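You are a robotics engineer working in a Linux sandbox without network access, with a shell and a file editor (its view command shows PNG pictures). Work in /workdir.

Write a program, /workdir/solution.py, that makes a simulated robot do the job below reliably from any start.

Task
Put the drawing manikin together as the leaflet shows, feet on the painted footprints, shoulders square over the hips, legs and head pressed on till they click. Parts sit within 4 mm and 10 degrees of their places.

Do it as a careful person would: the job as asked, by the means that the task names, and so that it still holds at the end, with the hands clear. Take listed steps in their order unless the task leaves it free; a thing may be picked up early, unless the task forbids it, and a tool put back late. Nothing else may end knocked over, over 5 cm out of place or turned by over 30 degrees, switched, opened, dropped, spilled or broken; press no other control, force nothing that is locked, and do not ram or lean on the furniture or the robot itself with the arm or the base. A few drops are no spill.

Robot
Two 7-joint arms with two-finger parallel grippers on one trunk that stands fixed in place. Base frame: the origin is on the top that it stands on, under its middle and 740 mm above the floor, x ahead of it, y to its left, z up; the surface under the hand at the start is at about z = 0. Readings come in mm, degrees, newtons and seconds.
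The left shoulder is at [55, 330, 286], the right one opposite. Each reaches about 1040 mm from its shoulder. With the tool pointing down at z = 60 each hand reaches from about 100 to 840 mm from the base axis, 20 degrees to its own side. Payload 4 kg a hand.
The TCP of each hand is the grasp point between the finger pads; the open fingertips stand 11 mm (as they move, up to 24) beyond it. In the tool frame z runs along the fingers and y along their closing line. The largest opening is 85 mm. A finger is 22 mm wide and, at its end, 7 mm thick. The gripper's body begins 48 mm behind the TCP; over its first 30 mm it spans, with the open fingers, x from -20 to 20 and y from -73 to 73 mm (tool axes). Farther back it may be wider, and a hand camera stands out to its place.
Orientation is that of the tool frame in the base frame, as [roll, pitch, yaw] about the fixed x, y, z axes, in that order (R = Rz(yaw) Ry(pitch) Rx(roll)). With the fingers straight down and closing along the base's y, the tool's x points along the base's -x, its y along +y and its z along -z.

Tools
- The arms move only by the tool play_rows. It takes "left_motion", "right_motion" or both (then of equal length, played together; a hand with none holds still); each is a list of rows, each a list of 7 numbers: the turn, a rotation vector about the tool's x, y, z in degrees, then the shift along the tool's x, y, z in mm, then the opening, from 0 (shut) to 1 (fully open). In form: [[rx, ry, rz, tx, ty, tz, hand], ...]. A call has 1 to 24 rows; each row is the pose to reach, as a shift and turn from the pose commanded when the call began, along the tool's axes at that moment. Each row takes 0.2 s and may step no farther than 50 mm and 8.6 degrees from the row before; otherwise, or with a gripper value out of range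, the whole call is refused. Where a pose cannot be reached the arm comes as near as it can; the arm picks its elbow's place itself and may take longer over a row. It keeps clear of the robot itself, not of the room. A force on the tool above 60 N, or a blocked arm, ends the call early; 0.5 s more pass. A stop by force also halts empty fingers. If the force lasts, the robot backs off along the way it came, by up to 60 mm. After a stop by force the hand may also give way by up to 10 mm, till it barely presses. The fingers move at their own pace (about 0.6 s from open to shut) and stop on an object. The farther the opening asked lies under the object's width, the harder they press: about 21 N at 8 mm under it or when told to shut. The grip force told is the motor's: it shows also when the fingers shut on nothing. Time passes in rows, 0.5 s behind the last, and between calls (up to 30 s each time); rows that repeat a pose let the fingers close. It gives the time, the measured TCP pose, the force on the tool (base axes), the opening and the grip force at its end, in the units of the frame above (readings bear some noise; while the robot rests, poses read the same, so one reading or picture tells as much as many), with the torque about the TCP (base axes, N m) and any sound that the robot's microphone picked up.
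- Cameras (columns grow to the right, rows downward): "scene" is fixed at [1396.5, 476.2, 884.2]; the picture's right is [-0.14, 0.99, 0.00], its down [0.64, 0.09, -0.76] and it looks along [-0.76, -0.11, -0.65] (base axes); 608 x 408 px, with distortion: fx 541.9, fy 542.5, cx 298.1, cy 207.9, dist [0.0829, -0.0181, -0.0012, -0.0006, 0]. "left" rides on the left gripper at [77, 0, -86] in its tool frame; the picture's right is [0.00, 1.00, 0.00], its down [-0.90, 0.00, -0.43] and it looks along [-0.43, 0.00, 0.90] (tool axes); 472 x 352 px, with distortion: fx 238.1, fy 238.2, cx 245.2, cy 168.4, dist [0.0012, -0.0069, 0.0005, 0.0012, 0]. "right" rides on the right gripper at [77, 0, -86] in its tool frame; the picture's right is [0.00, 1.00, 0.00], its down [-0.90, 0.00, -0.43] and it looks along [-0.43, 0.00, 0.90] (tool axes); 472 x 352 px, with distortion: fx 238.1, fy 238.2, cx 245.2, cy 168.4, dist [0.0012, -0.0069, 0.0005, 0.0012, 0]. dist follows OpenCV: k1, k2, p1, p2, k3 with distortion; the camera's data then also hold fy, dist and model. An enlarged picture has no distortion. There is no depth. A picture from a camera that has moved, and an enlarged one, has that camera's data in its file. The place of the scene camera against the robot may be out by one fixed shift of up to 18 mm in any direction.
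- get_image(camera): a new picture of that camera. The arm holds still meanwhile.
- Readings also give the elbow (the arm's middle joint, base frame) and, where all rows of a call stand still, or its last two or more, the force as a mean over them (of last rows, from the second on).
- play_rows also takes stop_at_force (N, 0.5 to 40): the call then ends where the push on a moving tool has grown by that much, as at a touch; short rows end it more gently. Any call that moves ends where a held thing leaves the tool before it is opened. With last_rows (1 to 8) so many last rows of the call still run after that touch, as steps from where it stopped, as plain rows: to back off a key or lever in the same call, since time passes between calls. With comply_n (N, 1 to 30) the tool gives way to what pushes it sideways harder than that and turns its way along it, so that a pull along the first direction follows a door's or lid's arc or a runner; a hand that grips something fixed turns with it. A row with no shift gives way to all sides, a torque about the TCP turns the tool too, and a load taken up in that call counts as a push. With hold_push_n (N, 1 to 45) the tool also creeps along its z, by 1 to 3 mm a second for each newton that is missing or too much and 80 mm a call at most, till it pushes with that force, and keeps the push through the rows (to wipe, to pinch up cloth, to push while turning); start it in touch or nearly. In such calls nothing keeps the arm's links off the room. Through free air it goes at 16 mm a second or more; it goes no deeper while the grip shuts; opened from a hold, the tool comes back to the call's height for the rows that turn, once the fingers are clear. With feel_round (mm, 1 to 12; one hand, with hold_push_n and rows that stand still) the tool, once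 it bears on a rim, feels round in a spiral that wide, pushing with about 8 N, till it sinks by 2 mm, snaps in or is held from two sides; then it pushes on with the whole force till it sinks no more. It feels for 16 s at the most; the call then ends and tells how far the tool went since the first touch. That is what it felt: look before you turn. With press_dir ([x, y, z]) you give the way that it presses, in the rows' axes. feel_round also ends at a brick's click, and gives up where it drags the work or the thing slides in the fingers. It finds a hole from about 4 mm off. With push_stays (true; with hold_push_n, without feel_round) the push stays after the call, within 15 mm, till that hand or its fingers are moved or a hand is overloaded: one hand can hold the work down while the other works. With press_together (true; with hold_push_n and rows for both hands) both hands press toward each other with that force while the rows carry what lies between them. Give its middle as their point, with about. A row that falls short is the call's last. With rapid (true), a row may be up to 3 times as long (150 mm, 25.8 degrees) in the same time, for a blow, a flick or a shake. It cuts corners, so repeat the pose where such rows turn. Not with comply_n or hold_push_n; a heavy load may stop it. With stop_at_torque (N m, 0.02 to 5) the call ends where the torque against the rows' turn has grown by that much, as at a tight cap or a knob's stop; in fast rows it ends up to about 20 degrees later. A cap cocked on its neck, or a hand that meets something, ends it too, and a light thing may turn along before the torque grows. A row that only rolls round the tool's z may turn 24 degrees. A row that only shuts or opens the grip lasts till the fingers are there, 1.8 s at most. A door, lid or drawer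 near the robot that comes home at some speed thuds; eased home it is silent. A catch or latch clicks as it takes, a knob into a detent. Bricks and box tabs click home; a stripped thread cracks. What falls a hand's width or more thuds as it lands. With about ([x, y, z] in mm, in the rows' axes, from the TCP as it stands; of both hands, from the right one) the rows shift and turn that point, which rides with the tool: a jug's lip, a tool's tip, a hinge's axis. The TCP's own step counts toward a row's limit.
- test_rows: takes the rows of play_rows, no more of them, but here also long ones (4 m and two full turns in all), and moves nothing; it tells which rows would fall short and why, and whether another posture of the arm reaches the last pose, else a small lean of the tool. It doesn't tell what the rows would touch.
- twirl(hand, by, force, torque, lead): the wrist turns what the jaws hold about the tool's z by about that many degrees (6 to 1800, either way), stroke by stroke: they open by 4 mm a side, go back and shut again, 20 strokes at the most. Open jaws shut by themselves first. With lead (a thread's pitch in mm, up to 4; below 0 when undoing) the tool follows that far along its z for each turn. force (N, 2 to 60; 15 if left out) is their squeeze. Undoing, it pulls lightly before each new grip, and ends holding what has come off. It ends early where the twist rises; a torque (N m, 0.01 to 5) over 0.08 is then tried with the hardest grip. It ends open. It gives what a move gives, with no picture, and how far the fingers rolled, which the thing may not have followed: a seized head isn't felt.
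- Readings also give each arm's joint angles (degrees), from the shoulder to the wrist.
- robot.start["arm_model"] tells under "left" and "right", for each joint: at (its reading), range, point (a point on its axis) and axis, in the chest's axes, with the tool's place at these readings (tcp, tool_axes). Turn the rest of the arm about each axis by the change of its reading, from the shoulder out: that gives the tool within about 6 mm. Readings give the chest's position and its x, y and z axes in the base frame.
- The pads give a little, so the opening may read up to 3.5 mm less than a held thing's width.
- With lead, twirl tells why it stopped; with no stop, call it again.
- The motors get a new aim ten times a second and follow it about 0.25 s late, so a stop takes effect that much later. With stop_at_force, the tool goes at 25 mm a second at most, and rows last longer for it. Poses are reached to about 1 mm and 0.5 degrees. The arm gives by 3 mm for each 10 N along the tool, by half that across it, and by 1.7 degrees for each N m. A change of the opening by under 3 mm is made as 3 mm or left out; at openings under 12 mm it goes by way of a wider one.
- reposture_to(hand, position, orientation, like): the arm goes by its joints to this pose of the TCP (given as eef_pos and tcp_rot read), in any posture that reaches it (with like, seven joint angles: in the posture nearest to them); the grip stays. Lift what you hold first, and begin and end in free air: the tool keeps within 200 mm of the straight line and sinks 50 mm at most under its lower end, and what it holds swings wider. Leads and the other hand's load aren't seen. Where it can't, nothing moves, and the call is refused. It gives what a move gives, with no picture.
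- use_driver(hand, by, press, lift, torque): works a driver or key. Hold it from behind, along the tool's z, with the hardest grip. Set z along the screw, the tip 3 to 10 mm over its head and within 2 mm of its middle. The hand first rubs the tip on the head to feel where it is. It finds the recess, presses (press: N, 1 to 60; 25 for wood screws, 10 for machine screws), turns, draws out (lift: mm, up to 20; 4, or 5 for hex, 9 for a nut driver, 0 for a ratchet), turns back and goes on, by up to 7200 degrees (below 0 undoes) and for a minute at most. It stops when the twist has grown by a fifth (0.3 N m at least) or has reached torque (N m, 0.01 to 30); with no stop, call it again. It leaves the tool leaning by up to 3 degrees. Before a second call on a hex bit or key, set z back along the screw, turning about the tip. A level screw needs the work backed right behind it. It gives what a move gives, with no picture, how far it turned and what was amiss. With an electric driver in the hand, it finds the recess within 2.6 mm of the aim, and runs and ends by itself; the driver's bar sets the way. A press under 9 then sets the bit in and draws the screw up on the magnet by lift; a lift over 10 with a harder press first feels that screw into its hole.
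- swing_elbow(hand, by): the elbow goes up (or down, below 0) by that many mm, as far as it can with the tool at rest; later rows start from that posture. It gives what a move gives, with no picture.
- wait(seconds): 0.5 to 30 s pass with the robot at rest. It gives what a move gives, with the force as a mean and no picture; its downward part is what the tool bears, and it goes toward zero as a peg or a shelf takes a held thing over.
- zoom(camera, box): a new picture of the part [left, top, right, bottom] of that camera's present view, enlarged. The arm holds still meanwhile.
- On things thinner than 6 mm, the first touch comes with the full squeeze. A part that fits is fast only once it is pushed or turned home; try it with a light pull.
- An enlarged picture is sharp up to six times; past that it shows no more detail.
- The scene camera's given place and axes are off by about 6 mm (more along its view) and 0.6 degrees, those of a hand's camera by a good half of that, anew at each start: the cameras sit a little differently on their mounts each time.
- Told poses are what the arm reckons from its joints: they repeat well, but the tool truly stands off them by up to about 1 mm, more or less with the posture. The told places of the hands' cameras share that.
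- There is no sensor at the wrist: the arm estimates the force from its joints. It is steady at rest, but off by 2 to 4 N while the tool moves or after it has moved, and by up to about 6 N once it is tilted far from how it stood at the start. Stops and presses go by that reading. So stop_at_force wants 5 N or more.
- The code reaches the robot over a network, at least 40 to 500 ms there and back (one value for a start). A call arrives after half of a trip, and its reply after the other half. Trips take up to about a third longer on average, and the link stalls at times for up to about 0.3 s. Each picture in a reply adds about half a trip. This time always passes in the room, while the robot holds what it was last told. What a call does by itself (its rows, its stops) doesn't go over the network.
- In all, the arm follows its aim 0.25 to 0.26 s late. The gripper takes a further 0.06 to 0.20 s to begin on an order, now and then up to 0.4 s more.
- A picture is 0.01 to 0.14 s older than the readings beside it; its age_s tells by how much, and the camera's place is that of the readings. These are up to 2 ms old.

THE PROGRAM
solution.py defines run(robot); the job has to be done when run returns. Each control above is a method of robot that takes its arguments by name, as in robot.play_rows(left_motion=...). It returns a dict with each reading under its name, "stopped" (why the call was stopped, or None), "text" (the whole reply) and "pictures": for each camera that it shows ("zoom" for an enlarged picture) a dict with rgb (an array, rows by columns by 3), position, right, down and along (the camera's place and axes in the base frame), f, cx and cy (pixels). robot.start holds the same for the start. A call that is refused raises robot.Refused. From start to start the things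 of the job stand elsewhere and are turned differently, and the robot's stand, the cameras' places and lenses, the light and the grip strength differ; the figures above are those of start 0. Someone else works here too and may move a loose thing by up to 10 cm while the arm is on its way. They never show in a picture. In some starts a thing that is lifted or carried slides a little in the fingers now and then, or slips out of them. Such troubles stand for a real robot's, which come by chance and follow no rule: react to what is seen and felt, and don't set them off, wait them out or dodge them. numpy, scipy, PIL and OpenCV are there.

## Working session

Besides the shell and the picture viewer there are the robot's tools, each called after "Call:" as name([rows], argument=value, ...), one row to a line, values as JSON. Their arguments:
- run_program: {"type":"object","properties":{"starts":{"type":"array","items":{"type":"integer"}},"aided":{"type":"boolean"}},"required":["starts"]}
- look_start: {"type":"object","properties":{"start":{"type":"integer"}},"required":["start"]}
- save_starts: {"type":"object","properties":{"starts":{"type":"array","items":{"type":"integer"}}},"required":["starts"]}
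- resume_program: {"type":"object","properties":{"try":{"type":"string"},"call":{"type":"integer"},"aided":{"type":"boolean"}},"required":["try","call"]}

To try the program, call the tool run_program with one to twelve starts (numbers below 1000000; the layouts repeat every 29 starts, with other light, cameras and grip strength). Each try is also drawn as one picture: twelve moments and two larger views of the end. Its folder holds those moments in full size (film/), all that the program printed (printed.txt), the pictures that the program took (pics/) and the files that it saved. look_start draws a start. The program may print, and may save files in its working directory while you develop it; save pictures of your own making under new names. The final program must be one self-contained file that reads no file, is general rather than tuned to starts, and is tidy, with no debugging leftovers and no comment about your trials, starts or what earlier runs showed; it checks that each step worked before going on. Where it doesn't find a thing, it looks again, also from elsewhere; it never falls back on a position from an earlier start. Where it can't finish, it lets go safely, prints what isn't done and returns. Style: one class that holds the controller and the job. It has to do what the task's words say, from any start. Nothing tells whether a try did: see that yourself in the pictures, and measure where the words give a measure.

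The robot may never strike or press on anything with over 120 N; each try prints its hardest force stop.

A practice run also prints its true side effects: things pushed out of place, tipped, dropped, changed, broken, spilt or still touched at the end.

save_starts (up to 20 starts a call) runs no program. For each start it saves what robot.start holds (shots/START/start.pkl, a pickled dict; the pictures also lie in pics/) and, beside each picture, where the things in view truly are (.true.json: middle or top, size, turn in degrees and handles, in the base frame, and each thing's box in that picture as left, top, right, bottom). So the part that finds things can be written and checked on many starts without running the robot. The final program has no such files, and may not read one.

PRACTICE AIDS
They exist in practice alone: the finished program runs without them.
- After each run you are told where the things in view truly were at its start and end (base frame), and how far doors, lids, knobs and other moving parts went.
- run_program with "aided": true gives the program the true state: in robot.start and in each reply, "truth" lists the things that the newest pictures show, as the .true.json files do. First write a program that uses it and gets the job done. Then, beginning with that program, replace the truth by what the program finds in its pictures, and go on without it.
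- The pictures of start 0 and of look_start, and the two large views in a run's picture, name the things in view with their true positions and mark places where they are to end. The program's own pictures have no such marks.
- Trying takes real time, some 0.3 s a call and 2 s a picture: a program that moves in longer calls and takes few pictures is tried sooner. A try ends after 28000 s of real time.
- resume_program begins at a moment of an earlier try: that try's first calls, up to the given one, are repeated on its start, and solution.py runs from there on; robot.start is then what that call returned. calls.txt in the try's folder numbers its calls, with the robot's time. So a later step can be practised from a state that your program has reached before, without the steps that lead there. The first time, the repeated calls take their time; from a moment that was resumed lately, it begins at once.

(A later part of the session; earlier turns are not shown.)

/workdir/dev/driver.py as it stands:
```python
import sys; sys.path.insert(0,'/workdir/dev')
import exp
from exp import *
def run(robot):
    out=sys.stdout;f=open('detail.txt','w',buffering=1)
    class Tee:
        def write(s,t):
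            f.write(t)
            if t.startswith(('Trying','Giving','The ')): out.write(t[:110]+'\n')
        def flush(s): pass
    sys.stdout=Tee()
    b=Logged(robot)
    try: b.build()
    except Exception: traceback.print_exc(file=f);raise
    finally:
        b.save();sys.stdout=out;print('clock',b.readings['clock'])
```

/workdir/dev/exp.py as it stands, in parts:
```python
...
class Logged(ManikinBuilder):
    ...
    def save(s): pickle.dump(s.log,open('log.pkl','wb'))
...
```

```bash
cd /workdir; cat src/50_job.py
```

```text
    # ------------------------------------------------------------ where a part may go

    def support(self, kind):
        """The parts of the figure that show where the seats of a kind are."""
        return [t for t in self.figure if t.kind in PARTS[kind].rests_on]

    def seat_pose(self, kind, seat):
        carrier = self.support(kind)[0]
        return carrier.place @ inverse(carrier.seat) @ seat

    def free_seats(self, kind):
        return [seat for seat in PARTS[kind].seats if not any(t.seat is seat for t in self.figure)]

    def seat_goals(self, kind):
        """The poses in which the next part of a kind may be left on the figure."""
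        goals = []
        for seat in self.free_seats(kind):
            place = self.seat_pose(kind, seat)
            aside = 12 * unit((place @ inverse(seat))[:2, :2] @ seat[:2, 3])
            goals += [SimpleNamespace(place=place @ shift(z=drop) @ same, seat=seat, entry=PARTS[kind].entry - drop,
                                      aside=aside, drawback=8 * drop)
                      for drop in PARTS[kind].drops for same in symmetries(kind)]
        return goals

    def resting_goals(self, thing):
        """Poses in which a part may be set down on the board, upright if it can stand, to be taken anew."""
        body, shoulder = SHAPES[thing.kind], self.arms[self.near].shoulder
        grid = apply(self.board, [(x, y, 10) for x in range(-300, 301, 20) for y in range(-100, 101, 20)])
        blocks = [b for t in self.loose + self.figure if t is not thing for b in body_blocks(SHAPES[t.kind], t.place)]
        room = gaps(grid[:, None] + 10 * UP, np.zeros(1), blocks + self.robot_blocks(self.hand), 110).min(1)
        merit = room - 0.15 * np.abs(np.linalg.norm((grid - shoulder)[:, :2], axis=1) - 460)
        axes = pose(axes=thing.rest[:3, :3])
        rests = [(axes, 150)] + [(np.eye(4), 0)] * (thing.kind != "arm")
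        goals = []
        for _ in range(4):
            i = merit.argmax()
            for rest, drawback in rests:
                points, centre = apply(rest, body.points), apply(rest, body.centre)
                if np.linalg.norm((points - centre)[:, :2], axis=1).max() + 8 < room[i]:
                    goals += [SimpleNamespace(
                        place=pose(grid[i]) @ turn("z", yaw) @ shift(*-centre[:2], -points[:, 2].min()) @ rest, seat=None,
                        entry=2, aside=(0, 0), drawback=drawback + (110 - merit[i]) / 2) for yaw in range(0, 360, 30)]
            merit[np.linalg.norm(grid - grid[i], axis=1) < 110] = -1e3
        return goals

    # ------------------------------------------------------------ choosing a grip

    @staticmethod
    def pick_stops(grip):
        """The tool's poses before, at and after taking a part."""
        return [grip @ shift(z=-70), grip, shift(z=35) @ grip]

    @staticmethod
    def put_stops(goal, hold):
        """The tool's poses before, just above, at and after setting a part down."""
        tool = goal.place @ inverse(hold)
        above = shift(z=goal.entry + 4) @ tool
        return [shift(*goal.aside, 22) @ above, above, tool, tool @ shift(z=-55)]

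    def usable_grips(self, thing, blocks):
        """The grips of a part for which the hand has room; where that is scarce, the fingers get less play."""
        grips, own, usable = grips_of(thing), body_blocks(SHAPES[thing.kind], thing.place), []
        picks = np.array([thing.place @ grip.tool for grip in grips]).reshape(-1, 4, 4)
        left, widths = within_reach(self.arms[self.hand], picks), np.array([grip.width for grip in grips])
        for play, margin, drawback in ((PICK_PLAY, 1.2, 0), (PICK_PLAY / 2, 0.4, 90)):
            for width in set(widths[left]):
                some = np.flatnonzero(left & (widths == width))
                some = some[(hand_gap(picks[some], jaws(width, play), blocks) > margin)
                            & (hand_gap(picks[some], hand_spheres(width + play), own) > 1)]
                usable += [changed(grips[i], play=play, drawback=grips[i].drawback + drawback) for i in some]
                left[some] = False
        return usable

    def misgivings(self, tools):
        """A cost for tool poses that are like those of failed attempts."""
        return sum(60 * ((np.linalg.norm(tools[..., :3, 3] - aim[:3, 3], axis=-1) < 25) & (turning(tools, aim) < 25))
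                   for aim in self.failed_aims)

    def pairings(self, thing, goals, blocks):
        """Grips and goals at which the hand has room, with their costs, cheapest first."""
        grips = self.usable_grips(thing, blocks)
        if not grips or not goals:
            return
        tools, widths = np.array([grip.tool for grip in grips]), np.array([grip.width for grip in grips])
        picks, puts = thing.place @ tools, np.array([goal.place for goal in goals])[None] @ tools[:, None]
        costs = np.array([grip.drawback for grip in grips]) + tilt(picks) + turning(self.tool(self.hand), picks) / 10
        costs = costs[:, None] + 1.3 * tilt(puts) + turning(picks[:, None], puts) / 10 + [goal.drawback for goal in goals]
        costs += self.misgivings(picks[:, None]) + self.misgivings(puts)
        order = np.argsort(costs, None)
        order = order[((tilt(puts) < 93) & within_reach(self.arms[self.hand], puts)).ravel()[order]]
        for first in range(0, min(len(order), 60000), 1500):
            i, j = np.unravel_index(order[first:first + 1500], costs.shape)
            free = np.zeros(len(i), bool)
            for width in set(widths[i]):
                some = widths[i] == width
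                free[some] = hand_gap(puts[i[some], j[some]], jaws(width, PUT_PLAY), blocks) > 0.8
            yield from ((costs[a, b], grips[a], goals[b]) for a, b in zip(i[free], j[free]))

    def entries(self, stops, blocks, spheres):
        """The postures at the first of some poses from which rows lead through the rest.

        Those are left out whose upper arm stands as in a posture to which no way was found."""
        hand = self.hand
        joints = postures(self.arms[hand], stops[0]) if hand_gap(np.array(stops), spheres, blocks).min() > 0.3 else []
        if len(joints) and self.cut_off:
            joints = joints[cdist(joints[:, :3:2], self.cut_off, "chebyshev").min(1) > 20]
        return joints[self.path_test(hand, stops, blocks, spheres)(joints)] if len(joints) else []

    def choose_grip(self, thing, goals):
        """The grip that serves best to take a part to one of some goals, or None."""
        blocks, now, known = self.obstacles(self.hand, but=thing), self.joints(self.hand)[None] * JOINT_COSTS, {}

        def weighted_entries(stops, spheres):
            key = np.round(stops[1], 1).tobytes()
            if key not in known:
                known[key] = np.reshape(self.entries(stops, blocks, spheres), (-1, 7)) * JOINT_COSTS
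            return known[key]

        best, tried = None, 0
        for cost, grip, goal in self.pairings(thing, goals, blocks):
            if len(known) > 900 or (best is not None and (cost >= best.cost or tried > 60)):
                break
            first = weighted_entries(self.pick_stops(thing.place @ grip.tool), jaws(grip.width, grip.play))
            then = len(first) and weighted_entries(self.put_stops(goal, inverse(grip.tool)), jaws(grip.width, PUT_PLAY))
            if len(first) and len(then):
                cost += (cdist(first, now, "chebyshev") + cdist(first, then, "chebyshev")).min()
                cost += 40 / min(len(first), len(then))
                tried += 1
                if best is None or cost < best.cost:
                    best = changed(grip, cost=cost)
        return best

    def choose_goal(self, goals):
        """The goal to which the held part can best be taken, or None."""
        hand, best, least = self.hand, None, np.inf
        blocks, spheres = self.obstacles(hand), jaws(self.width(hand), PUT_PLAY)
        for goal in goals:
            stops = self.put_stops(goal, self.held.hold)
            cost = 1.3 * tilt(stops[0]) + goal.drawback + self.misgivings(stops[2])
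            joints = self.entries(stops, blocks, spheres) if cost < least and tilt(stops[0]) < 105 else []
            if len(joints):
                cost += np.abs((joints - self.joints(hand)) * JOINT_COSTS).max(1).min() + 40 / len(joints)
                if cost < least:
                    best, least = goal, cost
        if best is None:
            self.cut_off = []
        return best

    def choose_part(self, things):
        """One of some like parts with a grip for it: for its seat if there is one, else for setting it down anew.

        A part that lies goes first, while the figure leaves more room for a slanted hand. The far hand seats none."""
        for thing in things:
            thing.rest = thing.place
        things = sorted(things, key=lambda thing: is_upright(thing.kind, thing.place))
        for to_seat in (True, False)[self.hand == self.far:]:
            for thing in things:
                grip = self.choose_grip(thing, self.seat_goals(thing.kind) if to_seat else self.resting_goals(thing))
                if grip is not None:
                    return thing, grip
        self.cut_off = []
        raise RuntimeError(f"the hand has no room to take the {things[0].kind}")

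    # ------------------------------------------------------------ taking a part

    def set_roll(self, views, thing):
        """Turns a limb about its length to where the views show its foot or hook, if that is elsewhere."""
        views, axis = self.amid(views, [thing]), shift(x=PARTS[thing.kind].sites[0][0])
        rolls = np.arange(-180, 180, 4)
        places = [thing.place @ axis @ turn("z", roll) @ inverse(axis) for roll in rolls]
        best = np.argmax([evidence(views, SHAPES[thing.kind], place) for place in places] + 15 * (np.abs(rolls) < 15))
        if abs(rolls[best]) > 15:
            thing.place = places[best]

    def confirm(self, views, thing):
        """Sets a resting thing's place right from views of it."""
        pivot = pose(apply(thing.place, SHAPES[thing.kind].centre))
        upright = abs(thing.place[2, 2]) > 0.99 and thing.kind != "arm"
        doubt = (2.3, 2.3, 0.8, 0.2, 0.2, 5) if upright else (2.3, 2.3, 1.2, 3, 3, 4)
        moved, share = self.measure(views, [thing], pivot, doubt, 5)
        if share < (0.3 if is_hanging(thing) else 0.42):
            self.forget(thing)
            self.last_seen = [thing.place[:3, 3]]
            raise RuntimeError(f"the {thing.kind} is not where it was")
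        thing.place = moved @ thing.place
        if thing.kind in LIMBS and not is_hanging(thing):
            self.set_roll(views, thing)

    def way_in(self, thing, grip):
        """The stops for taking a part, and the test that a posture at the first one has to pass."""
        stops = self.pick_stops(thing.place @ grip.tool)
        self.aim = stops[1]
        return stops, self.path_test(self.hand, stops, self.obstacles(self.hand, but=thing), jaws(grip.width, grip.play))

    def close_on(self, thing, grip, views):
        """Brings the fingers round a part, after one more look at it, and shuts them.

        Tells to which side, along their closing line, the part has drawn the tool."""
        hand, opening = self.hand, grip.width + grip.play
        stops, passable = self.way_in(thing, grip)
        if not self.visit(hand, stops[:1], lambda _: passable, opening):
            raise RuntimeError(f"the hand can't get at the {thing.kind}")
        self.confirm(views + [self.look_at(hand, [thing], 10)], thing)
        if turning(thing.place @ grip.tool, stops[1]) > 15:
            raise RuntimeError(f"the {thing.kind} is turned otherwise than it seemed")
        stops = self.pick_stops(thing.place @ grip.tool)
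        path = between(self.tool(hand), stops[1] @ shift(z=-55), step=5)
        self.play(hand, path + between(path[-1], stops[1], step=5), stop_at_force=9)
        arrived = self.tool(hand)
        if apart(arrived, stops[1])[0] > 3:
            self.line(hand, stops[0], step=20)
            raise RuntimeError(f"the hand met something on its way to the {thing.kind}")
        self.set_grip(hand, 0)
        if not -5 < self.width(hand) - grip.width < 2.5:
            self.set_grip(hand, opening)
            self.line(hand, stops[0], step=20)
            raise RuntimeError(f"the fingers missed the {thing.kind}")
        return np.copysign(1, (inverse(arrived) @ self.tool(hand))[1, 3])

    def lift_off(self, thing, grip, side):
        """Lifts a gripped part gently. Tells where the tool was before.

        A hook binds in its slot if it is gripped off centre; then the fingers take it anew, a little to one side."""
        hand, first = self.hand, self.tool(self.hand)
        for aside in (0, 2, -2, 3.5, -3.5):
            if aside:
                self.play(hand, [first @ shift(y=side * aside)] * 3, stop_at_force=9)
                self.set_grip(hand, 0)
            gripped = self.tool(hand)
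            self.play(hand, [shift(z=z) @ gripped for z in (*range(1, 12), *range(12, 37, 3))], stop_at_force=7)
            if self.tool(hand)[2, 3] > gripped[2, 3] + 11 or self.width(hand) < 5:
                return gripped
            self.set_grip(hand, grip.width + grip.play)
        self.line(hand, first @ shift(z=-70), step=20)
        raise RuntimeError(f"the {thing.kind} doesn't come free")

    def take(self, things):
        """Takes one of some like parts and lifts it."""
        hand = self.hand
        thing, grip = self.choose_part(things)
        stops, passable = self.way_in(thing, grip)
        self.stand_off(hand, stops[0], joined([thing]).points, passable, grip.width + grip.play)
        self.scan(hand, thing)
        if not any(t is thing for t in self.loose):
            self.last_seen = [thing.place[:3, 3]]
            raise RuntimeError(f"the {thing.kind} is not where it was")
        view = self.look_at(hand, [thing], 10)
        self.confirm([view], thing)
        thing, grip = self.choose_part([thing])
        side = self.close_on(thing, grip, [view])
        hold = inverse(self.lift_off(thing, grip, side)) @ thing.place
        thing.hand, thing.site, thing.hold = hand, grip.site, shift(y=-(hold @ grip.site)[1, 3]) @ hold
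        thing.place, thing.attempts = self.tool(hand) @ thing.hold, 0
        self.forget(thing)
        self.held = thing
        self.check_grip()

    def measure_hold(self, view):
        """Sets right how the held part sits in the fingers. Round parts may slide there, but hardly swing."""
        thing, tool = self.held, self.tool(self.hand)
        pivot, swing = pose((thing.place @ thing.site)[:3, 3], tool[:3, :3]), 4 if PARTS[thing.kind].spins <= 2 else 0.7
        little, much = (3, 0.4, 1, 1, swing, 3), (5, 0.4, 4, 2, 3 * swing, 8)
        best, most = None, 0.36
        for doubt, reach in ((little, 1.5), (little, 3), (much, 3)):
            moved, share = self.measure([view], [thing], pivot, doubt, reach) if most < 0.72 else (None, 0)
            if share > most + 0.08:
                best, most = moved, share
        if best is None:
            raise RuntimeError(f"can't tell how the {thing.kind} sits in the fingers")
        thing.place = best @ thing.place
        thing.hold = inverse(tool) @ thing.place

    # ------------------------------------------------------------ putting a part down

    def seat_points(self, kind, seat):
        """The points of the figure that show best where a seat is."""
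        points = joined(self.support(kind)).points
        return points[points[:, 2] > self.seat_pose(kind, seat)[2, 3] - 40]

    def move_figure(self, first, moved):
        """Notes a motion of a part of the figure, and of all that has been put on since."""
        for thing in self.figure[[t is first for t in self.figure].index(True):]:
            thing.place = moved @ thing.place

    def measure_seat(self, views, kind, seat):
        """Sets the figure's place right from views of the parts that carry a seat. Tells by what motion.

        All views together give the height; the last one, from where the hand is now, has the last word."""
        support, before, seen = self.support(kind), self.seat_pose(kind, seat), False
        for some, doubt in [(views, (3, 3, 0.7, 0.3, 0.3, 3)), (views[-1:], (0.7, 0.7, 0.2, 0.1, 0.1, 1))][:len(views)]:
            moved, share = self.measure(some, support, self.seat_pose(kind, seat), doubt)
            if share > 0.45:
                self.move_figure(support[0], moved)
                seen = True
        self.surprises = 0 if seen else self.surprises + 1
        if not seen:
            raise RuntimeError(f"the seat of the {kind} is not where it was")
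        return self.seat_pose(kind, seat) @ inverse(before)

    def way_down(self, goal):
        """The stops for setting the held part down, and the test that a posture at the first one has to pass."""
        hand, stops = self.hand, self.put_stops(goal, self.held.hold)
        self.aim = stops[2]
        return stops, self.path_test(hand, stops, self.obstacles(hand), jaws(self.width(hand), PUT_PLAY))

    def bring_over(self, goal):
        """Carries the held part to just over its seat, measuring both from two sides."""
        hand, thing, views = self.hand, self.held, []
        stops, passable = self.way_down(goal)
        self.stand_off(hand, stops[0], self.seat_points(thing.kind, goal.seat), passable)
        for there in (False, True):
            stops, passable = self.way_down(goal)
            if there and not self.visit(hand, stops[:1], lambda _: passable):
                raise RuntimeError(f"the {thing.kind} can't be brought to its place")
            self.measure_hold(self.look_at(hand, [thing], 10))
            views.append(self.look(hand, self.seat_points(thing.kind, goal.seat), 10))
            goal.place = self.measure_seat(views, thing.kind, goal.seat) @ goal.place

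    def press(self, force, path, **options):
        """Presses straight down while the tool follows a path."""
        self.play(self.hand, path, hold_push_n=force, press_dir=(-self.tool(self.hand)[2, :3]).tolist(), **options)

    def work_down(self, base, height):
        """Feels round with a gripped part that has stuck, and rocks it about its base, till the tool is at a height."""
        hand, base = self.hand, apply(inverse(self.tool(self.hand)), base)
        if self.tool(hand)[2, 3] > height:
            self.press(11, [self.tool(hand)] * 2, feel_round=4)
        if self.tool(hand)[2, 3] > height:
            self.press(11, [self.tool(hand) @ pose(base) @ turn("y", angle) @ pose(-base)
                            for angle in 6 * np.sin(np.radians(np.arange(0, 361, 20)))])

    def insert(self, goal):
        """Lowers the held part onto its seat, feeling for the way in if it has to, and presses it on if it clicks."""
        hand, thing, clicks = self.hand, self.held, self.clicks
        stops, snug = self.put_stops(goal, thing.hold), PARTS[thing.kind].clicks
        self.play(hand, between(self.tool(hand), stops[1], step=5) + [stops[1]], stop_at_force=8)
        self.line(hand, shift(z=-1) @ stops[2], step=2, stop_at_force=7)
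        self.work_down(thing.place[:3, 3], stops[2][2, 3] + (goal.entry - 2.5 if snug else 3))
        if self.tool(hand)[2, 3] > stops[2][2, 3] + goal.entry - (2.5 if snug else 4.5):
            self.line(hand, stops[0], step=10)
            raise RuntimeError(f"the {thing.kind} doesn't go onto its seat")
        for force in (22, 26, 32):
            if snug and self.clicks == clicks and self.tool(hand)[2, 3] > stops[2][2, 3] - 4:
                self.press(force, [self.tool(hand)] * 5)
        thing.clicked, thing.pressed = self.clicks > clicks, False

    def let_go(self):
        """Opens the fingers a little and draws them back."""
        hand, self.held = self.hand, None
        self.set_grip(hand, self.width(hand) + PUT_PLAY + 1)
        self.line(hand, self.tool(hand) @ shift(z=-55), step=15)

    def seat(self, goal):
        """Puts the held part on the figure."""
        thing = self.held
        self.bring_over(goal)
        self.insert(goal)
        thing.seat, thing.place = goal.seat, self.seat_pose(thing.kind, goal.seat)
        self.figure.append(thing)
        self.unchecked = thing
        self.let_go()

    def set_down(self):
        """Sets the held part down on a free spot of the board."""
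        hand, thing = self.hand, self.held
        goal = self.choose_goal(self.resting_goals(thing))
        if goal is not None:
            stops, passable = self.way_down(goal)
            if self.visit(hand, stops[:1], lambda _: passable):
                self.line(hand, shift(z=-3) @ stops[2], step=3, stop_at_force=6)
                thing.place = goal.place
                self.loose.append(thing)
                self.let_go()
                return
        raise RuntimeError(f"there is no place to set the {thing.kind} down")
```

```bash
cd /workdir; awk '$2>295 && $2<400' runs/030_start174/calls.txt | tr '\n' ';' | cut -c1-3000; echo; cat runs/030_start174/pics/010_zoom.json; grep -E "^-- (4|11|12) " /tmp/blind_all.txt | cut -c1-200; grep -c . /tmp/blind_all.txt; grep -E "END" /tmp/blind_all.txt | grep -v "seated 9" | cut -c1-300
```

```text
156 299.3 s play_rows;157 301.6 s play_rows;158 301.8 s zoom;159 302.2 s zoom;160 303.7 s play_rows;161 303.9 s zoom;162 304.6 s zoom;163 308.1 s play_rows;164 310.6 s play_rows;165 312.1 s play_rows;166 313.6 s play_rows;167 313.8 s zoom;168 320.1 s play_rows;169 320.4 s zoom;170 320.7 s zoom;171 322.5 s zoom;172 323.0 s zoom;173 326.1 s play_rows;174 327.8 s play_rows;175 328.0 s zoom;176 330.1 s zoom;177 334.1 s play_rows;178 334.3 s zoom;179 335.0 s zoom;180 335.5 s zoom;181 335.9 s zoom;182 338.4 s zoom;183 342.4 s play_rows;184 342.6 s zoom;185 343.4 s zoom;186 343.9 s zoom;187 349.8 s play_rows;188 355.1 s play_rows;189 355.3 s zoom;190 358.5 s play_rows;191 358.8 s zoom;192 359.1 s zoom;193 359.5 s zoom;194 362.6 s play_rows;195 362.8 s zoom;196 365.1 s play_rows;197 365.3 s zoom;198 365.6 s zoom;199 366.1 s zoom;200 366.5 s zoom;201 366.9 s zoom;202 371.2 s play_rows;203 371.4 s zoom;204 371.7 s zoom;205 374.2 s play_rows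;206 374.4 s zoom;207 374.7 s zoom;208 375.3 s zoom;209 375.7 s zoom;210 381.3 s play_rows;211 381.4 s zoom;212 385.7 s play_rows;213 385.9 s zoom;214 386.2 s zoom;215 386.7 s zoom;216 387.5 s zoom;217 387.9 s zoom;218 396.7 s play_rows;219 399.6 s reposture_to;

{"position": [311.2, 190.2, 412.8], "right": [0.0004, 1.0, 0.002], "down": [0.9915, -0.0007, 0.1298], "along": [0.1298, 0.0019, -0.9915], "f": 232.7, "cx": 246.6, "cy": 167.9, "age_s": 0.039}-- 4 FAKE seated leg [-0.  0. -1.] 0.0
-- 11 grip leg None; FAKE seated leg [ 0.  0. -1.] -0.0
-- 12 grip leg None; FAKE seated leg [-0.  0. -1.] 0.0
342
```

```bash
cd /workdir; cat > dev/sheet.py <<'E'
import sys,glob
from PIL import Image,ImageDraw
d=glob.glob('/workdir/runs/'+sys.argv[1])[0];ims=[]
for n in sys.argv[2:]:
    f=glob.glob(f'{d}/pics/{int(n):03d}_*.png')[0];im=Image.open(f).convert('RGB');s=min(400/im.width,380/im.height);im=im.resize((int(im.width*s),int(im.height*s)));ImageDraw.Draw(im).text((3,3),n,fill='red');ims.append(im)
W=4;S=Image.new('RGB',(400*W,380*((len(ims)+W-1)//W)))
for i,im in enumerate(ims): S.paste(im,(400*(i%W),380*(i//W)))
S.save('/tmp/a.png')
E
python3 dev/sheet.py '030*174' 169 170 171 172 175 176 178 179 180 181 182 184
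```

```text
Traceback (most recent call last):
  File "/workdir/dev/sheet.py", line 5, in <module>
    f=glob.glob(f'{d}/pics/{int(n):03d}_*.png')[0];im=Image.open(f).convert('RGB');s=min(400/im.width,380/im.height);im=im.resize((int(im.width*s),int(im.height*s)));ImageDraw.Draw(im).text((3,3),n,fill='red');ims.append(im)
      ~~~~~~~~~~~~~~~~~~~~~~~~~~~~~~~~~~~~~~~~~^^^
IndexError: list index out of range
```

View /tmp/a.png

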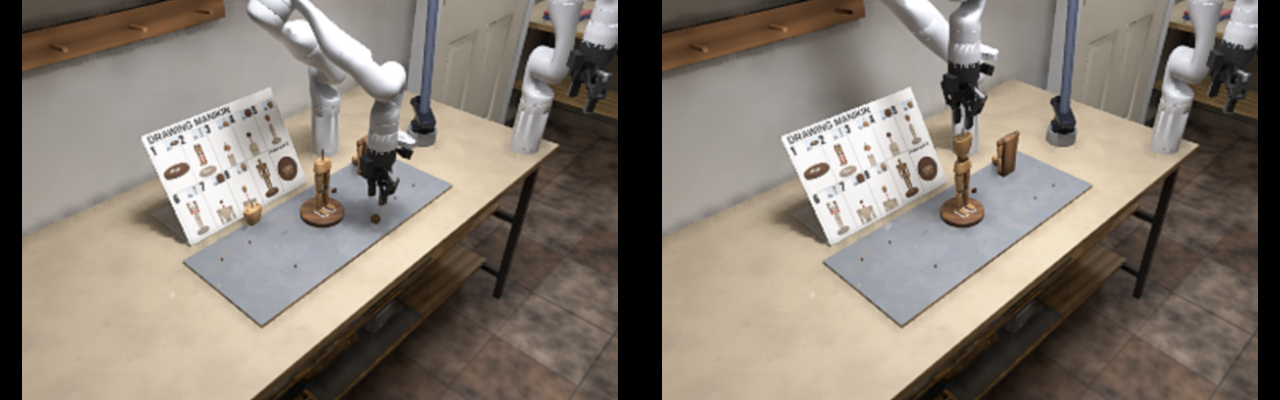

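```bash
cd /workdir; ls runs/030_start174/pics/*.png | sed 's/.*\///; s/.png//' | sort -n | sed -n 85,130p | tr '\n' ' '; grep -c zoom runs/030_start174/calls.txt
```

```text
204_zoom 205_zoom 208_zoom 209_zoom 211_zoom 212_zoom 213_zoom 214_zoom 215_zoom 218_zoom 219_zoom 220_zoom 223_zoom 226_zoom 227_zoom 228_zoom 230_zoom 232_zoom 233_zoom 234_zoom 235_zoom 236_zoom 238_zoom 239_zoom 241_zoom 242_zoom 243_zoom 244_zoom 247_zoom 249_zoom 250_zoom 251_zoom 252_zoom 253_zoom 260_zoom 266_zoom 267_zoom 268_zoom 269_zoom 273_zoom 274_zoom 275_zoom 276_zoom 278_zoom 284_zoom 285_zoom 820
```

```bash
cd /workdir; ls runs/030_start174/pics/*.png | sed 's/.*\///; s/.png//' | sort -n | sed -n 72,86p | tr '\n' ' '; python3 dev/sheet.py '030*174' 202 203 204 205 208 209 211 212 213 214 215 218
```

```text
168_zoom 179_zoom 180_zoom 181_zoom 182_zoom 184_zoom 190_zoom 191_zoom 193_zoom 194_zoom 199_zoom 202_zoom 203_zoom 204_zoom 205_zoom 
```

View /tmp/a.png

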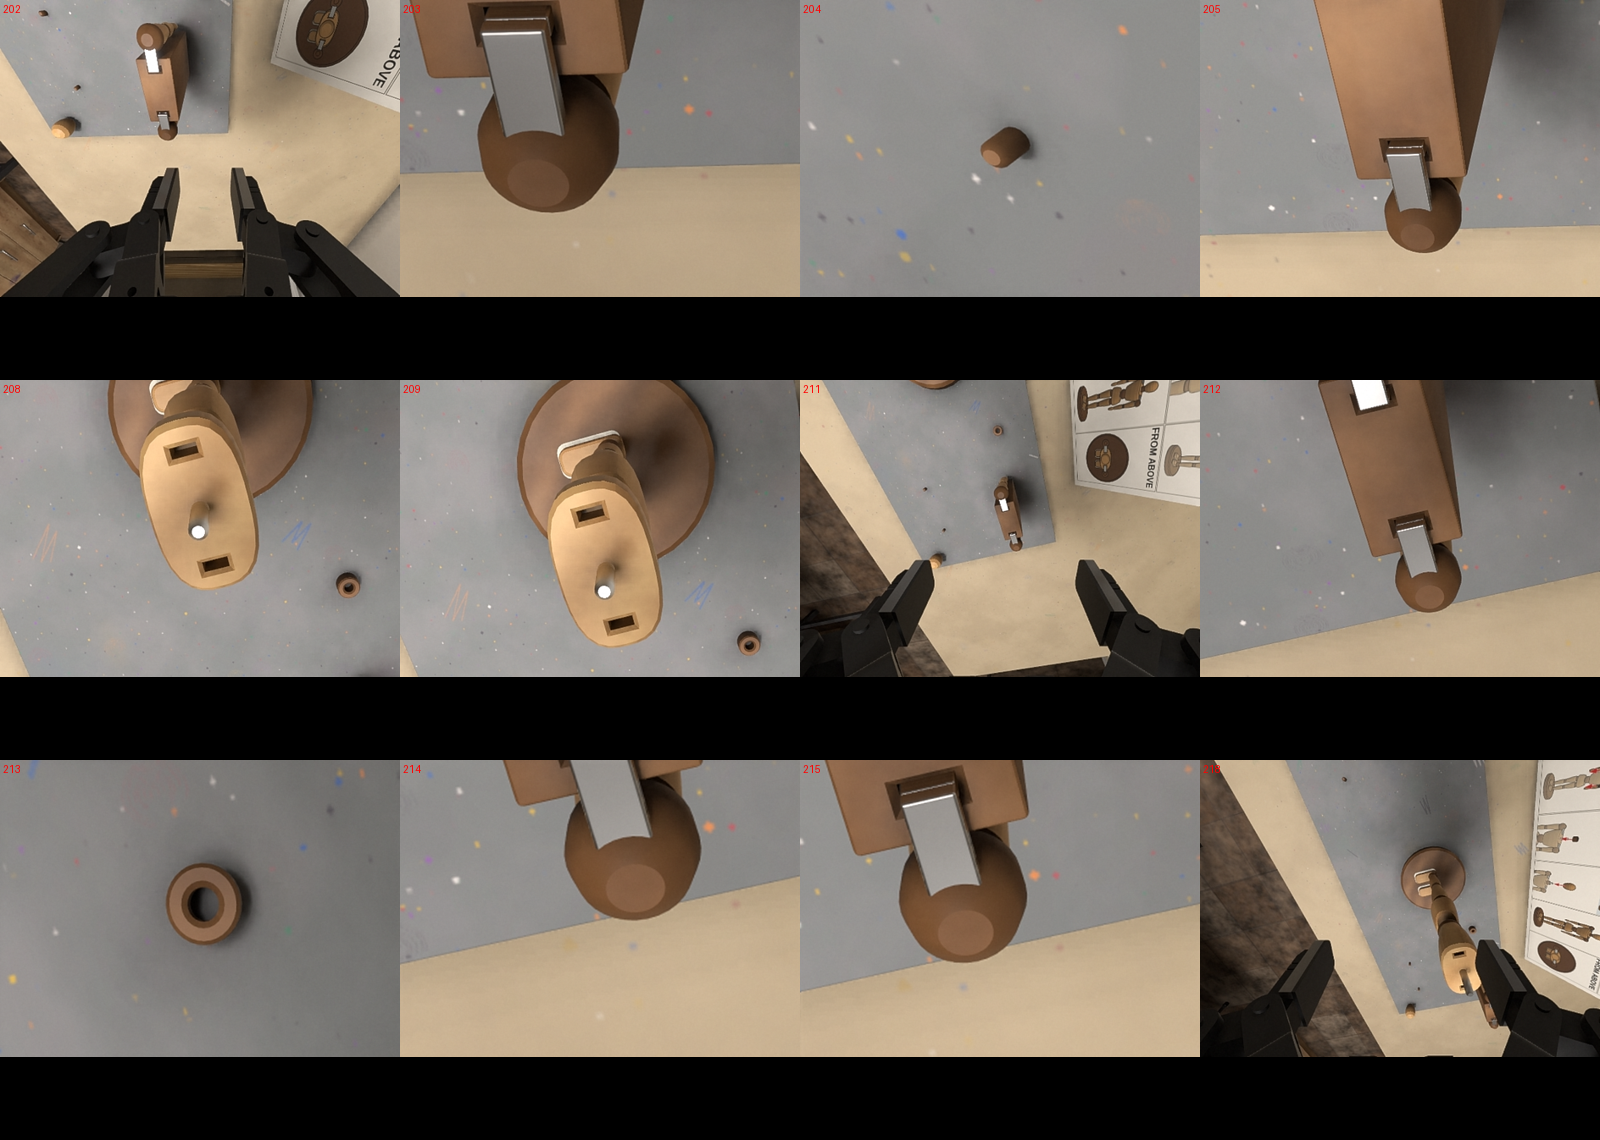

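```bash
cd /workdir; python3 - <<'E'
s=open('dev/driver.py').read()
s=s.replace("    b=Logged(robot)\n","""    class Short(Logged):
        def step(s):
            if len(s.failed_aims)>=NF: s.wedged=True;raise RuntimeError('enough')
            super().step()
    b=Short(robot)
""").replace("def run(robot):","NF=3\ndef run(robot):")
open('dev/driver.py','w').write(s)
E
cp dev/driver.py solution.py; grep -A12 -E "^-- (4|11|12) " /tmp/blind_all.txt | head -0; python3 - <<'E'
t=open('/tmp/blind_all.txt').read().split('-- ')
import re
for x in t:
    if x.split(' ')[0] in('4','11','12'): print(re.sub(r'FAKE seated (\w+).*',r'[\1]',x).replace('\n',' ')[:1500],'\n')
E
```

```text
4 [leg] grip leg (129, 0); plan stand_off ['leg'] None 8; Trying again: the arm finds no way there. [leg] [hips] grip ball (98, 0); [ball] [chest] [arm] [arm] grip neck None; grip neck None; Trying again: the hand has no room to take the neck. grip neck None; grip neck None; Trying again: the hand has no room to take the neck. grip neck None; grip neck None; Trying again: the hand has no room to take the neck. FAKE set down neck [ 300. -100.   10.] [0. 0. 1.] [neck] [head] The manikin is put together. END 455.7 cpu 107 rep 51 seated 9  

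11 grip leg None; [leg] grip leg None; plan stand_off ['leg'] None 10; Trying again: the arm finds no way there. grip leg None; grip leg None; FAKE set down leg [-121.1   26.    18.9] [-0. -1.  0.] [leg] [hips] grip ball (194, 15); plan stand_off ['ball'] None 12; Trying again: the arm finds no way there. plan stand_off ['ball'] None 12; Trying again: the arm finds no way there. [ball] [chest] [arm] [arm] [neck] [head] The manikin is put together. END 388.0 cpu 121 rep 29 seated 9  

12 grip leg None; [leg] grip leg None; grip leg None; FAKE set down leg [-121.7  -35.1   18.9] [-0. -1.  0.] grip leg None; grip leg None; FAKE set down leg [-181.6    0.4   10. ] [0. 0. 1.] [leg] grip hips (154, 23); [hips] [ball] [chest] grip arm (103, 3); [arm] [arm] [neck] grip head (200, 60); plan stand_off ['head'] 7 15; plan stand_off ['head'] None 12; Trying again: the arm finds no way there. plan stand_off ['head'] None 11; Trying again: the arm finds no way there. plan stand_off ['head'] None 12; Trying again: the arm finds no way there. plan set_down ['head'] 8 9; FAKE set down head [-180.   60.   10.] [-0.  0.  1.] [head] The manikin is put together. END 524.2 cpu 156 rep 55 seated 9  
```

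Call:
run_program(starts=[174])

```text
start 174: the program ran to its end; ended at 526 s after 264 calls; force stops 0; side effects: none; picture: runs/031_start174/film.png
truly, at the start (base frame, mm): manikin hips middle [221.0, 255.0, 41.0], turned -79.0 degrees; waist ball middle [529.0, 277.0, 20.0], turned -59.0 degrees; manikin chest middle [315.0, 286.0, 47.0], turned 38.0 degrees; manikin arm middle [549.0, 539.0, 81.0], turned -135.0 degrees; manikin arm middle [592.0, 583.0, 81.0], turned 45.0 degrees; manikin neck middle [485.0, 489.0, 16.0], turned 166.0 degrees; manikin leg middle [278.0, 351.0, 80.0], turned -88.0 degrees; manikin leg middle [274.0, 184.0, 80.0], turned 55.0 degrees; manikin head middle [774.0, 497.0, 28.0], turned 158.0 degrees; weighted plinth middle [429.0, 349.0, 26.0], turned 45.0 degrees; leaflet middle [272.0, 595.0, 133.0], turned 41.0 degrees; manikin work board middle [450.0, 327.0, 68.0], turned 45.0 degrees
truly, at the end (base frame, mm): manikin hips middle [430.0, 349.0, 189.0], turned -135.0 degrees; waist ball middle [430.0, 349.0, 198.0], turned -16.0 degrees; manikin chest middle [430.0, 349.0, 244.0], turned 46.0 degrees; manikin arm middle [408.0, 327.0, 204.0], turned -134.0 degrees; manikin arm middle [451.0, 371.0, 204.0], turned 46.0 degrees; manikin neck middle [430.0, 349.0, 264.0], turned 154.0 degrees; manikin leg middle [426.0, 332.0, 100.0], turned 45.0 degrees; manikin leg middle [446.0, 352.0, 100.0], turned 44.0 degrees; manikin head middle [430.0, 349.0, 288.0], turned -151.0 degrees; weighted plinth middle [429.0, 349.0, 26.0], turned 45.0 degrees; manikin work board middle [450.0, 327.0, 68.0], turned 45.0 degrees
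The manikin is put together.
clock 525.5
```

```bash
cd /workdir; cat src/20_vision.py; cat dev/look.py dev/state.py
```

```text
# ---------------------------------------------------------------- pictures

# How warmth and brightness tend to drop across the outline of each tone.
EDGE_SIGNS = {"light": (1, 0), "dark": (1, -0.5), "steel": (-0.5, 0), "black": (0, -1), "white": (-1, 1),
              "grey": (-1, 0), "hole": (0, -1), "crease": (0, 0)}


def tints(colours):
    """Log ratios of red to green and of green to blue."""
    return -np.diff(np.log(colours + 4), axis=-1)


def read_view(picture, camera):
    """A picture with its camera's pose; hiders and load will list what stands in the way."""
    image = cv2.GaussianBlur(picture["rgb"].astype(np.float32), (0, 0), 0.8)
    return SimpleNamespace(image=image, camera=camera, f=picture["f"], centre=np.array([picture["cx"], picture["cy"]]),
                           size=np.array(image.shape[1::-1]), hiders=[], load=[])


def shrunk(view, factor):
    image = cv2.resize(view.image, None, fx=factor, fy=factor, interpolation=cv2.INTER_AREA)
    return changed(view, image=image, f=view.f * factor, centre=(view.centre + 0.5) * factor - 0.5,
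                   size=np.array(image.shape[1::-1]))


def project(view, points):
    """Pixels and depths of points."""
    local = (points - view.camera[:3, 3]) @ view.camera[:3, :3]
    depth = np.maximum(local[..., 2], 1.0)
    return local[..., :2] / depth[..., None] * view.f + view.centre, depth


def on_level(view, pixels, height):
    """The points at a height that show at some pixels."""
    rays = (pixels - view.centre) / view.f @ view.camera[:3, :2].T + view.camera[:3, 2]
    return view.camera[:3, 3] + rays * (height - view.camera[2, 3]) / np.minimum(rays[..., 2:], -0.05)


def in_frame(view, pixels, border=0.0):
    return ((pixels >= border) & (pixels <= view.size - 1 - border)).all(-1)


def sample(image, pixels):
    """Values of an image at a two-dimensional array of pixels."""
    return cv2.remap(image, pixels.astype(np.float32), None, cv2.INTER_LINEAR, borderMode=cv2.BORDER_REPLICATE)


def hidden(view, points, body, place, grow):
    """Which points a body, grown by so much, hides from the camera."""
    back = inverse(place)
    eye, points = apply(back, view.camera[:3, 3]), apply(back, points)
    result, rays = np.zeros(len(points), bool), unit(points - eye)
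    for piece in body.pieces:
        middle = piece.points.mean(0)
        reach = np.linalg.norm(piece.points - middle, axis=1).max() + abs(grow)
        open_ones = np.flatnonzero(~result & (np.linalg.norm(np.cross(rays, middle - eye), axis=1) < reach))
        slope = (points[open_ones] - eye) @ piece.planes[:, :3].T
        slope[np.abs(slope) < 1e-9] = 1e-9
        crossing = (grow - piece.planes[:, 3] - piece.planes[:, :3] @ eye) / slope
        enters = np.where(slope < 0, crossing, 0.0).max(1)
        result[open_ones] = enters < np.where(slope > 0, crossing, 1.0).min(1)
    return result


def in_sight(view, points):
    """Which points are in the picture and behind nothing else that is known."""
    pixels, depth = project(view, points)
    seen = in_frame(view, pixels, 3) & (depth > 20)
    for body, place, grow in view.hiders:
        seen[seen] = ~hidden(view, points[seen], body, place, grow)
    return seen


def outline(view, body, place, spacing=1.0):
    """Points on the edges that a body shows, with their pixels, outward normals and piece or mark."""
    found, lifts = [], [np.zeros(3)] * len(body.pieces) + [place[:3, :3] @ m.lift for m in body.marks]
    for owner, item in enumerate(body.pieces + body.marks):
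        loop = apply(place, item.points)
        pixels, depth = project(view, loop)
        order = cv2.convexHull(pixels.astype(np.float32), returnPoints=False)[:, 0]
        loop, pixels, depth = (a[np.r_[order, order[0]]] for a in (loop, pixels, depth))
        sides = np.diff(pixels, axis=0)
        run = np.r_[0, np.cumsum(np.linalg.norm(sides, axis=1) + 1e-6)]
        step = max(3.0, spacing * view.f / depth.mean(), run[-1] / 250)
        stops = np.arange(step / 2, run[-1], step)
        side = np.searchsorted(run, stops) - 1
        share = (stops - run[side]) / np.diff(run)[side]
        share = share * depth[side] / (share * depth[side] + (1 - share) * depth[side + 1])
        points = loop[side] + share[:, None] * (loop[side + 1] - loop[side])
        normals, plain = unit(sides[side])[:, ::-1] * (1, -1), np.ones(len(side), bool)
        if lifts[owner].any():
            sunk = project(view, points + lifts[owner])[0] - project(view, points)[0]
            plain = (sunk * normals).sum(1) > -1.2 * view.f / depth.mean()
            plain &= unit(view.camera[:3, 3] - loop[0]) @ unit(lifts[owner]) > 0.3
        found.append(np.column_stack([points, normals, np.full(len(side), owner)])[plain])
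    found = np.vstack(found)
    found = found[in_sight(view, found[:, :3])]
    found = found[~hidden(view, found[:, :3] + np.array(lifts)[found[:, 5].astype(int)], body, place, -0.15)]
    pixels, depth = project(view, found[:, :3])
    owners, signs = found[:, 5].astype(int), np.array([EDGE_SIGNS[item.tone] for item in body.pieces + body.marks])
    return SimpleNamespace(points=found[:, :3], pixels=pixels, normals=found[:, 3:5], owners=owners,
                           signs=signs[owners], scale=view.f / depth)


def find_edges(view, line, reach):
    """For outline points, how many mm outward the best edge within reach lies, and how far to trust it."""
    span = max(2.5, reach * np.median(line.scale))
    step = max(0.5, span / 14)
    offsets = np.arange(-np.ceil(span / step) - 2, np.ceil(span / step) + 3) * step
    across = line.pixels[:, None] + offsets[:, None] * line.normals[:, None]
    sideways = line.normals[:, None, ::-1] * (1.5, -1.5)
    colours = sum(sample(view.image, across + s * sideways) for s in (-1, 0, 1)) / 3
    drop = colours[:, :-4] - colours[:, 4:] if step < 0.8 else colours[:, 1:-3] - colours[:, 3:-1]
    drop /= 25 + colours.mean((1, 2), keepdims=True)
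    tint = tints(colours + 8)
    fading = tint[:, :-4] - tint[:, 4:]
    contrast = np.hypot(np.abs(drop).mean(2), 1.5 * np.linalg.norm(fading, axis=2))
    expected = line.signs[:, :1] * (fading @ (1, 0.5)) / 0.06 + line.signs[:, 1:] * drop.mean(2) / 0.15
    fitting = (1 + np.clip(expected, -0.85, 2))[:, 1:-1]
    offsets, inner = offsets[3:-3], contrast[:, 1:-1]
    peaks = (inner >= contrast[:, :-2]) & (inner >= contrast[:, 2:])
    merit = peaks * np.sqrt(inner) * fitting * np.exp(-0.5 * (offsets / span) ** 2)
    best, rows = merit.argmax(1), np.arange(len(merit))
    before, top, after = (contrast[rows, best + i] for i in range(3))
    fine = np.clip(0.5 * (after - before) / np.maximum(2 * top - before - after, 1e-6), -0.5, 0.5)
    misses = (offsets[best] + fine * step) / line.scale
    trust = peaks.any(1) * np.clip(top / 0.12 - 0.25, 0, 1) * np.minimum(fitting[rows, best] / 2, 1)
    return misses, trust * in_sight(view, line.points + misses[:, None] * line.normals @ view.camera[:3, :2].T)


def edge_equations(view, body, place, reach):
    """Weighted outline points: how each one's edge moves as the point does, and how far it has to."""
    line = outline(view, body, place, max(1.0, reach / 2))
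    if len(line.points) < 3:
        return np.empty((0, 3)), np.empty((0, 3)), np.empty(0)
    misses, trust = find_edges(view, line, reach)
    slant = ((line.pixels - view.centre) * line.normals).sum(1) / view.f
    pulls = np.column_stack([line.normals, -slant]) @ view.camera[:3, :3].T
    blur = np.hypot(0.12, 0.5 / line.scale)
    weights = np.sqrt(trust) / (1 + (misses / np.maximum(blur, reach / 3)) ** 2) / (3 * blur)
    return line.points, pulls * weights[:, None], misses * weights


def fit(views, body, pivot, doubt, widest=4.0, start=None):
    """The motion that lays a body's outline on the edges in the pictures, sought at first so many mm round it.

    doubt tells how far (mm, degrees) the body may be out along and about the axes of the pose pivot."""
    stiffness = 1 / (np.array(doubt, float) * ((1,) * 3 + (np.pi / 180,) * 3)) ** 2
    pivot = squared(pivot)
    moved = np.eye(4) if start is None else inverse(pivot) @ start @ pivot
    for reach in [*np.geomspace(widest, 0.5, int(3 * np.log(widest / 0.5)) + 2), 0.5]:
        place = pivot @ moved @ inverse(pivot)
        numbers = np.r_[moved[:3, 3], Rotation.from_matrix(moved[:3, :3]).as_rotvec()]
        points, pulls, misses = map(np.concatenate, zip(*(edge_equations(v, body, place, reach) for v in views)))
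        pulls = pulls @ pivot[:3, :3]
        rows = np.hstack([pulls, np.cross(apply(inverse(pivot), points) - moved[:3, 3], pulls)])
        step = np.linalg.solve(rows.T @ rows + np.diag(stiffness), rows.T @ misses - stiffness * numbers)
        moved = pose(moved[:3, 3] + step[:3], Rotation.from_rotvec(step[3:]).as_matrix() @ moved[:3, :3])
    return squared(pivot @ moved @ inverse(pivot))


def on_edges(view, body, place):
    """How many mm of a body's outline a view shows, if that is enough to judge by, and how many of them lie on edges."""
    line = outline(view, body, place)
    each = np.maximum(1.0, 3 / line.scale)
    if each.sum() <= 17:
        return 0.0, 0.0
    misses, trust = find_edges(view, line, 1.2)
    return each.sum(), each @ ((trust > 0.15) & (np.abs(misses) < np.hypot(0.45, 0.9 / line.scale)))


def agreement(views, body, place):
    """The least share of a body's outline that lies on edges, over the views that show enough of it."""
    return min((found / shown for shown, found in (on_edges(view, body, place) for view in views) if shown), default=0.0)


def evidence(views, body, place):
    """How many mm more of a body's outline lie on edges than off them."""
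    return sum(2 * found - shown for shown, found in (on_edges(view, body, place) for view in views))


def best_fit(views, body, pivot, doubt, reach, enough):
    """As fit, but tried anew from all round the result till the agreement, which it also tells, is enough."""
    nudges = 1.5 * np.vstack([np.diag(doubt), -np.diag(doubt)])
    nudges = pivot @ motions(nudges[np.abs(nudges).max(1) > 3.5]) @ inverse(pivot)
    best, starts = (np.eye(4), -1.0), [np.eye(4)]
    while best[1] < enough and starts:
        fits = [fit(views, body, pivot, doubt, reach, start) for start in starts]
        moved, share = max(((m, agreement(views, body, m)) for m in fits), key=lambda pair: pair[1])
        if share < best[1] + 0.04:
            break
        best, starts = (moved, share), [moved @ nudge for nudge in nudges]
    return best
"""draw logged things on logged pictures: look.py run:idx[:kinds] ..."""
from d2 import *
ims=[];C={}
for a in sys.argv[1:]:
    r,i,*k=a.split(':');r=glob.glob(f'/workdir/runs/{r}')[0];L=C.get(r) or C.setdefault(r,pickle.load(open(r+'/log.pkl','rb')));p=L[int(i)]
    sel=[n for n,t in enumerate(p['things']) if k and t[0] in k[0].split(',') and (len(k)<2 or t[2]==k[1])]
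    v=lview(p,sel);items=[(joined([SimpleNamespace(kind=p['things'][n][0],place=p['things'][n][1]) for n in sel]),np.eye(4))] if sel else []
    ims.append(draw(v,items,tag=a+(' %.2f'%agreement([v],*items[0]) if sel else '')))
sheet(ims,3)
"""rebuild a builder from a log entry"""
from fake import *
def rebuild(run,i,start=None,joints=None):
    L=pickle.load(open(f'/workdir/runs/{run}/log.pkl','rb'));p=L[i];k=int(run.split('start')[1])
    F=Fake(start if start is not None else (k if os.path.exists(f'/workdir/shots/{k}') else k%29));b=Logged(F)
    for h in HANDS:
        q=np.array((joints or {}).get(h,p.get('joints',{}).get(h,F.r[h+'_joint angles'])),float)
        if not(joints and h in joints): q=approach(b.arms[h],q[None],p['tool'][h],8)[0][0]
        F.r[h+'_grip_width']=p['width'][h];b.opening[h]=p['width'][h];b.readings.update(F.put(h,q,0))
    b.board=b.workplace=p['board'];b.near,b.far=HANDS if b.board[1,3]>0 else HANDS[::-1];b.hand=p['hand']
    b.loose=[SimpleNamespace(kind=a,place=P) for a,P,w in p['things'] if w=='loose']
    b.figure=[SimpleNamespace(kind=a,place=P,seat=np.eye(4)) for a,P,w in p['things'] if w=='figure']
    for t in b.figure[1:]: t.seat=min(PARTS[t.kind].seats,key=lambda s:apart(b.figure[0].place@s,t.place)[0])
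    return b,F,L
```

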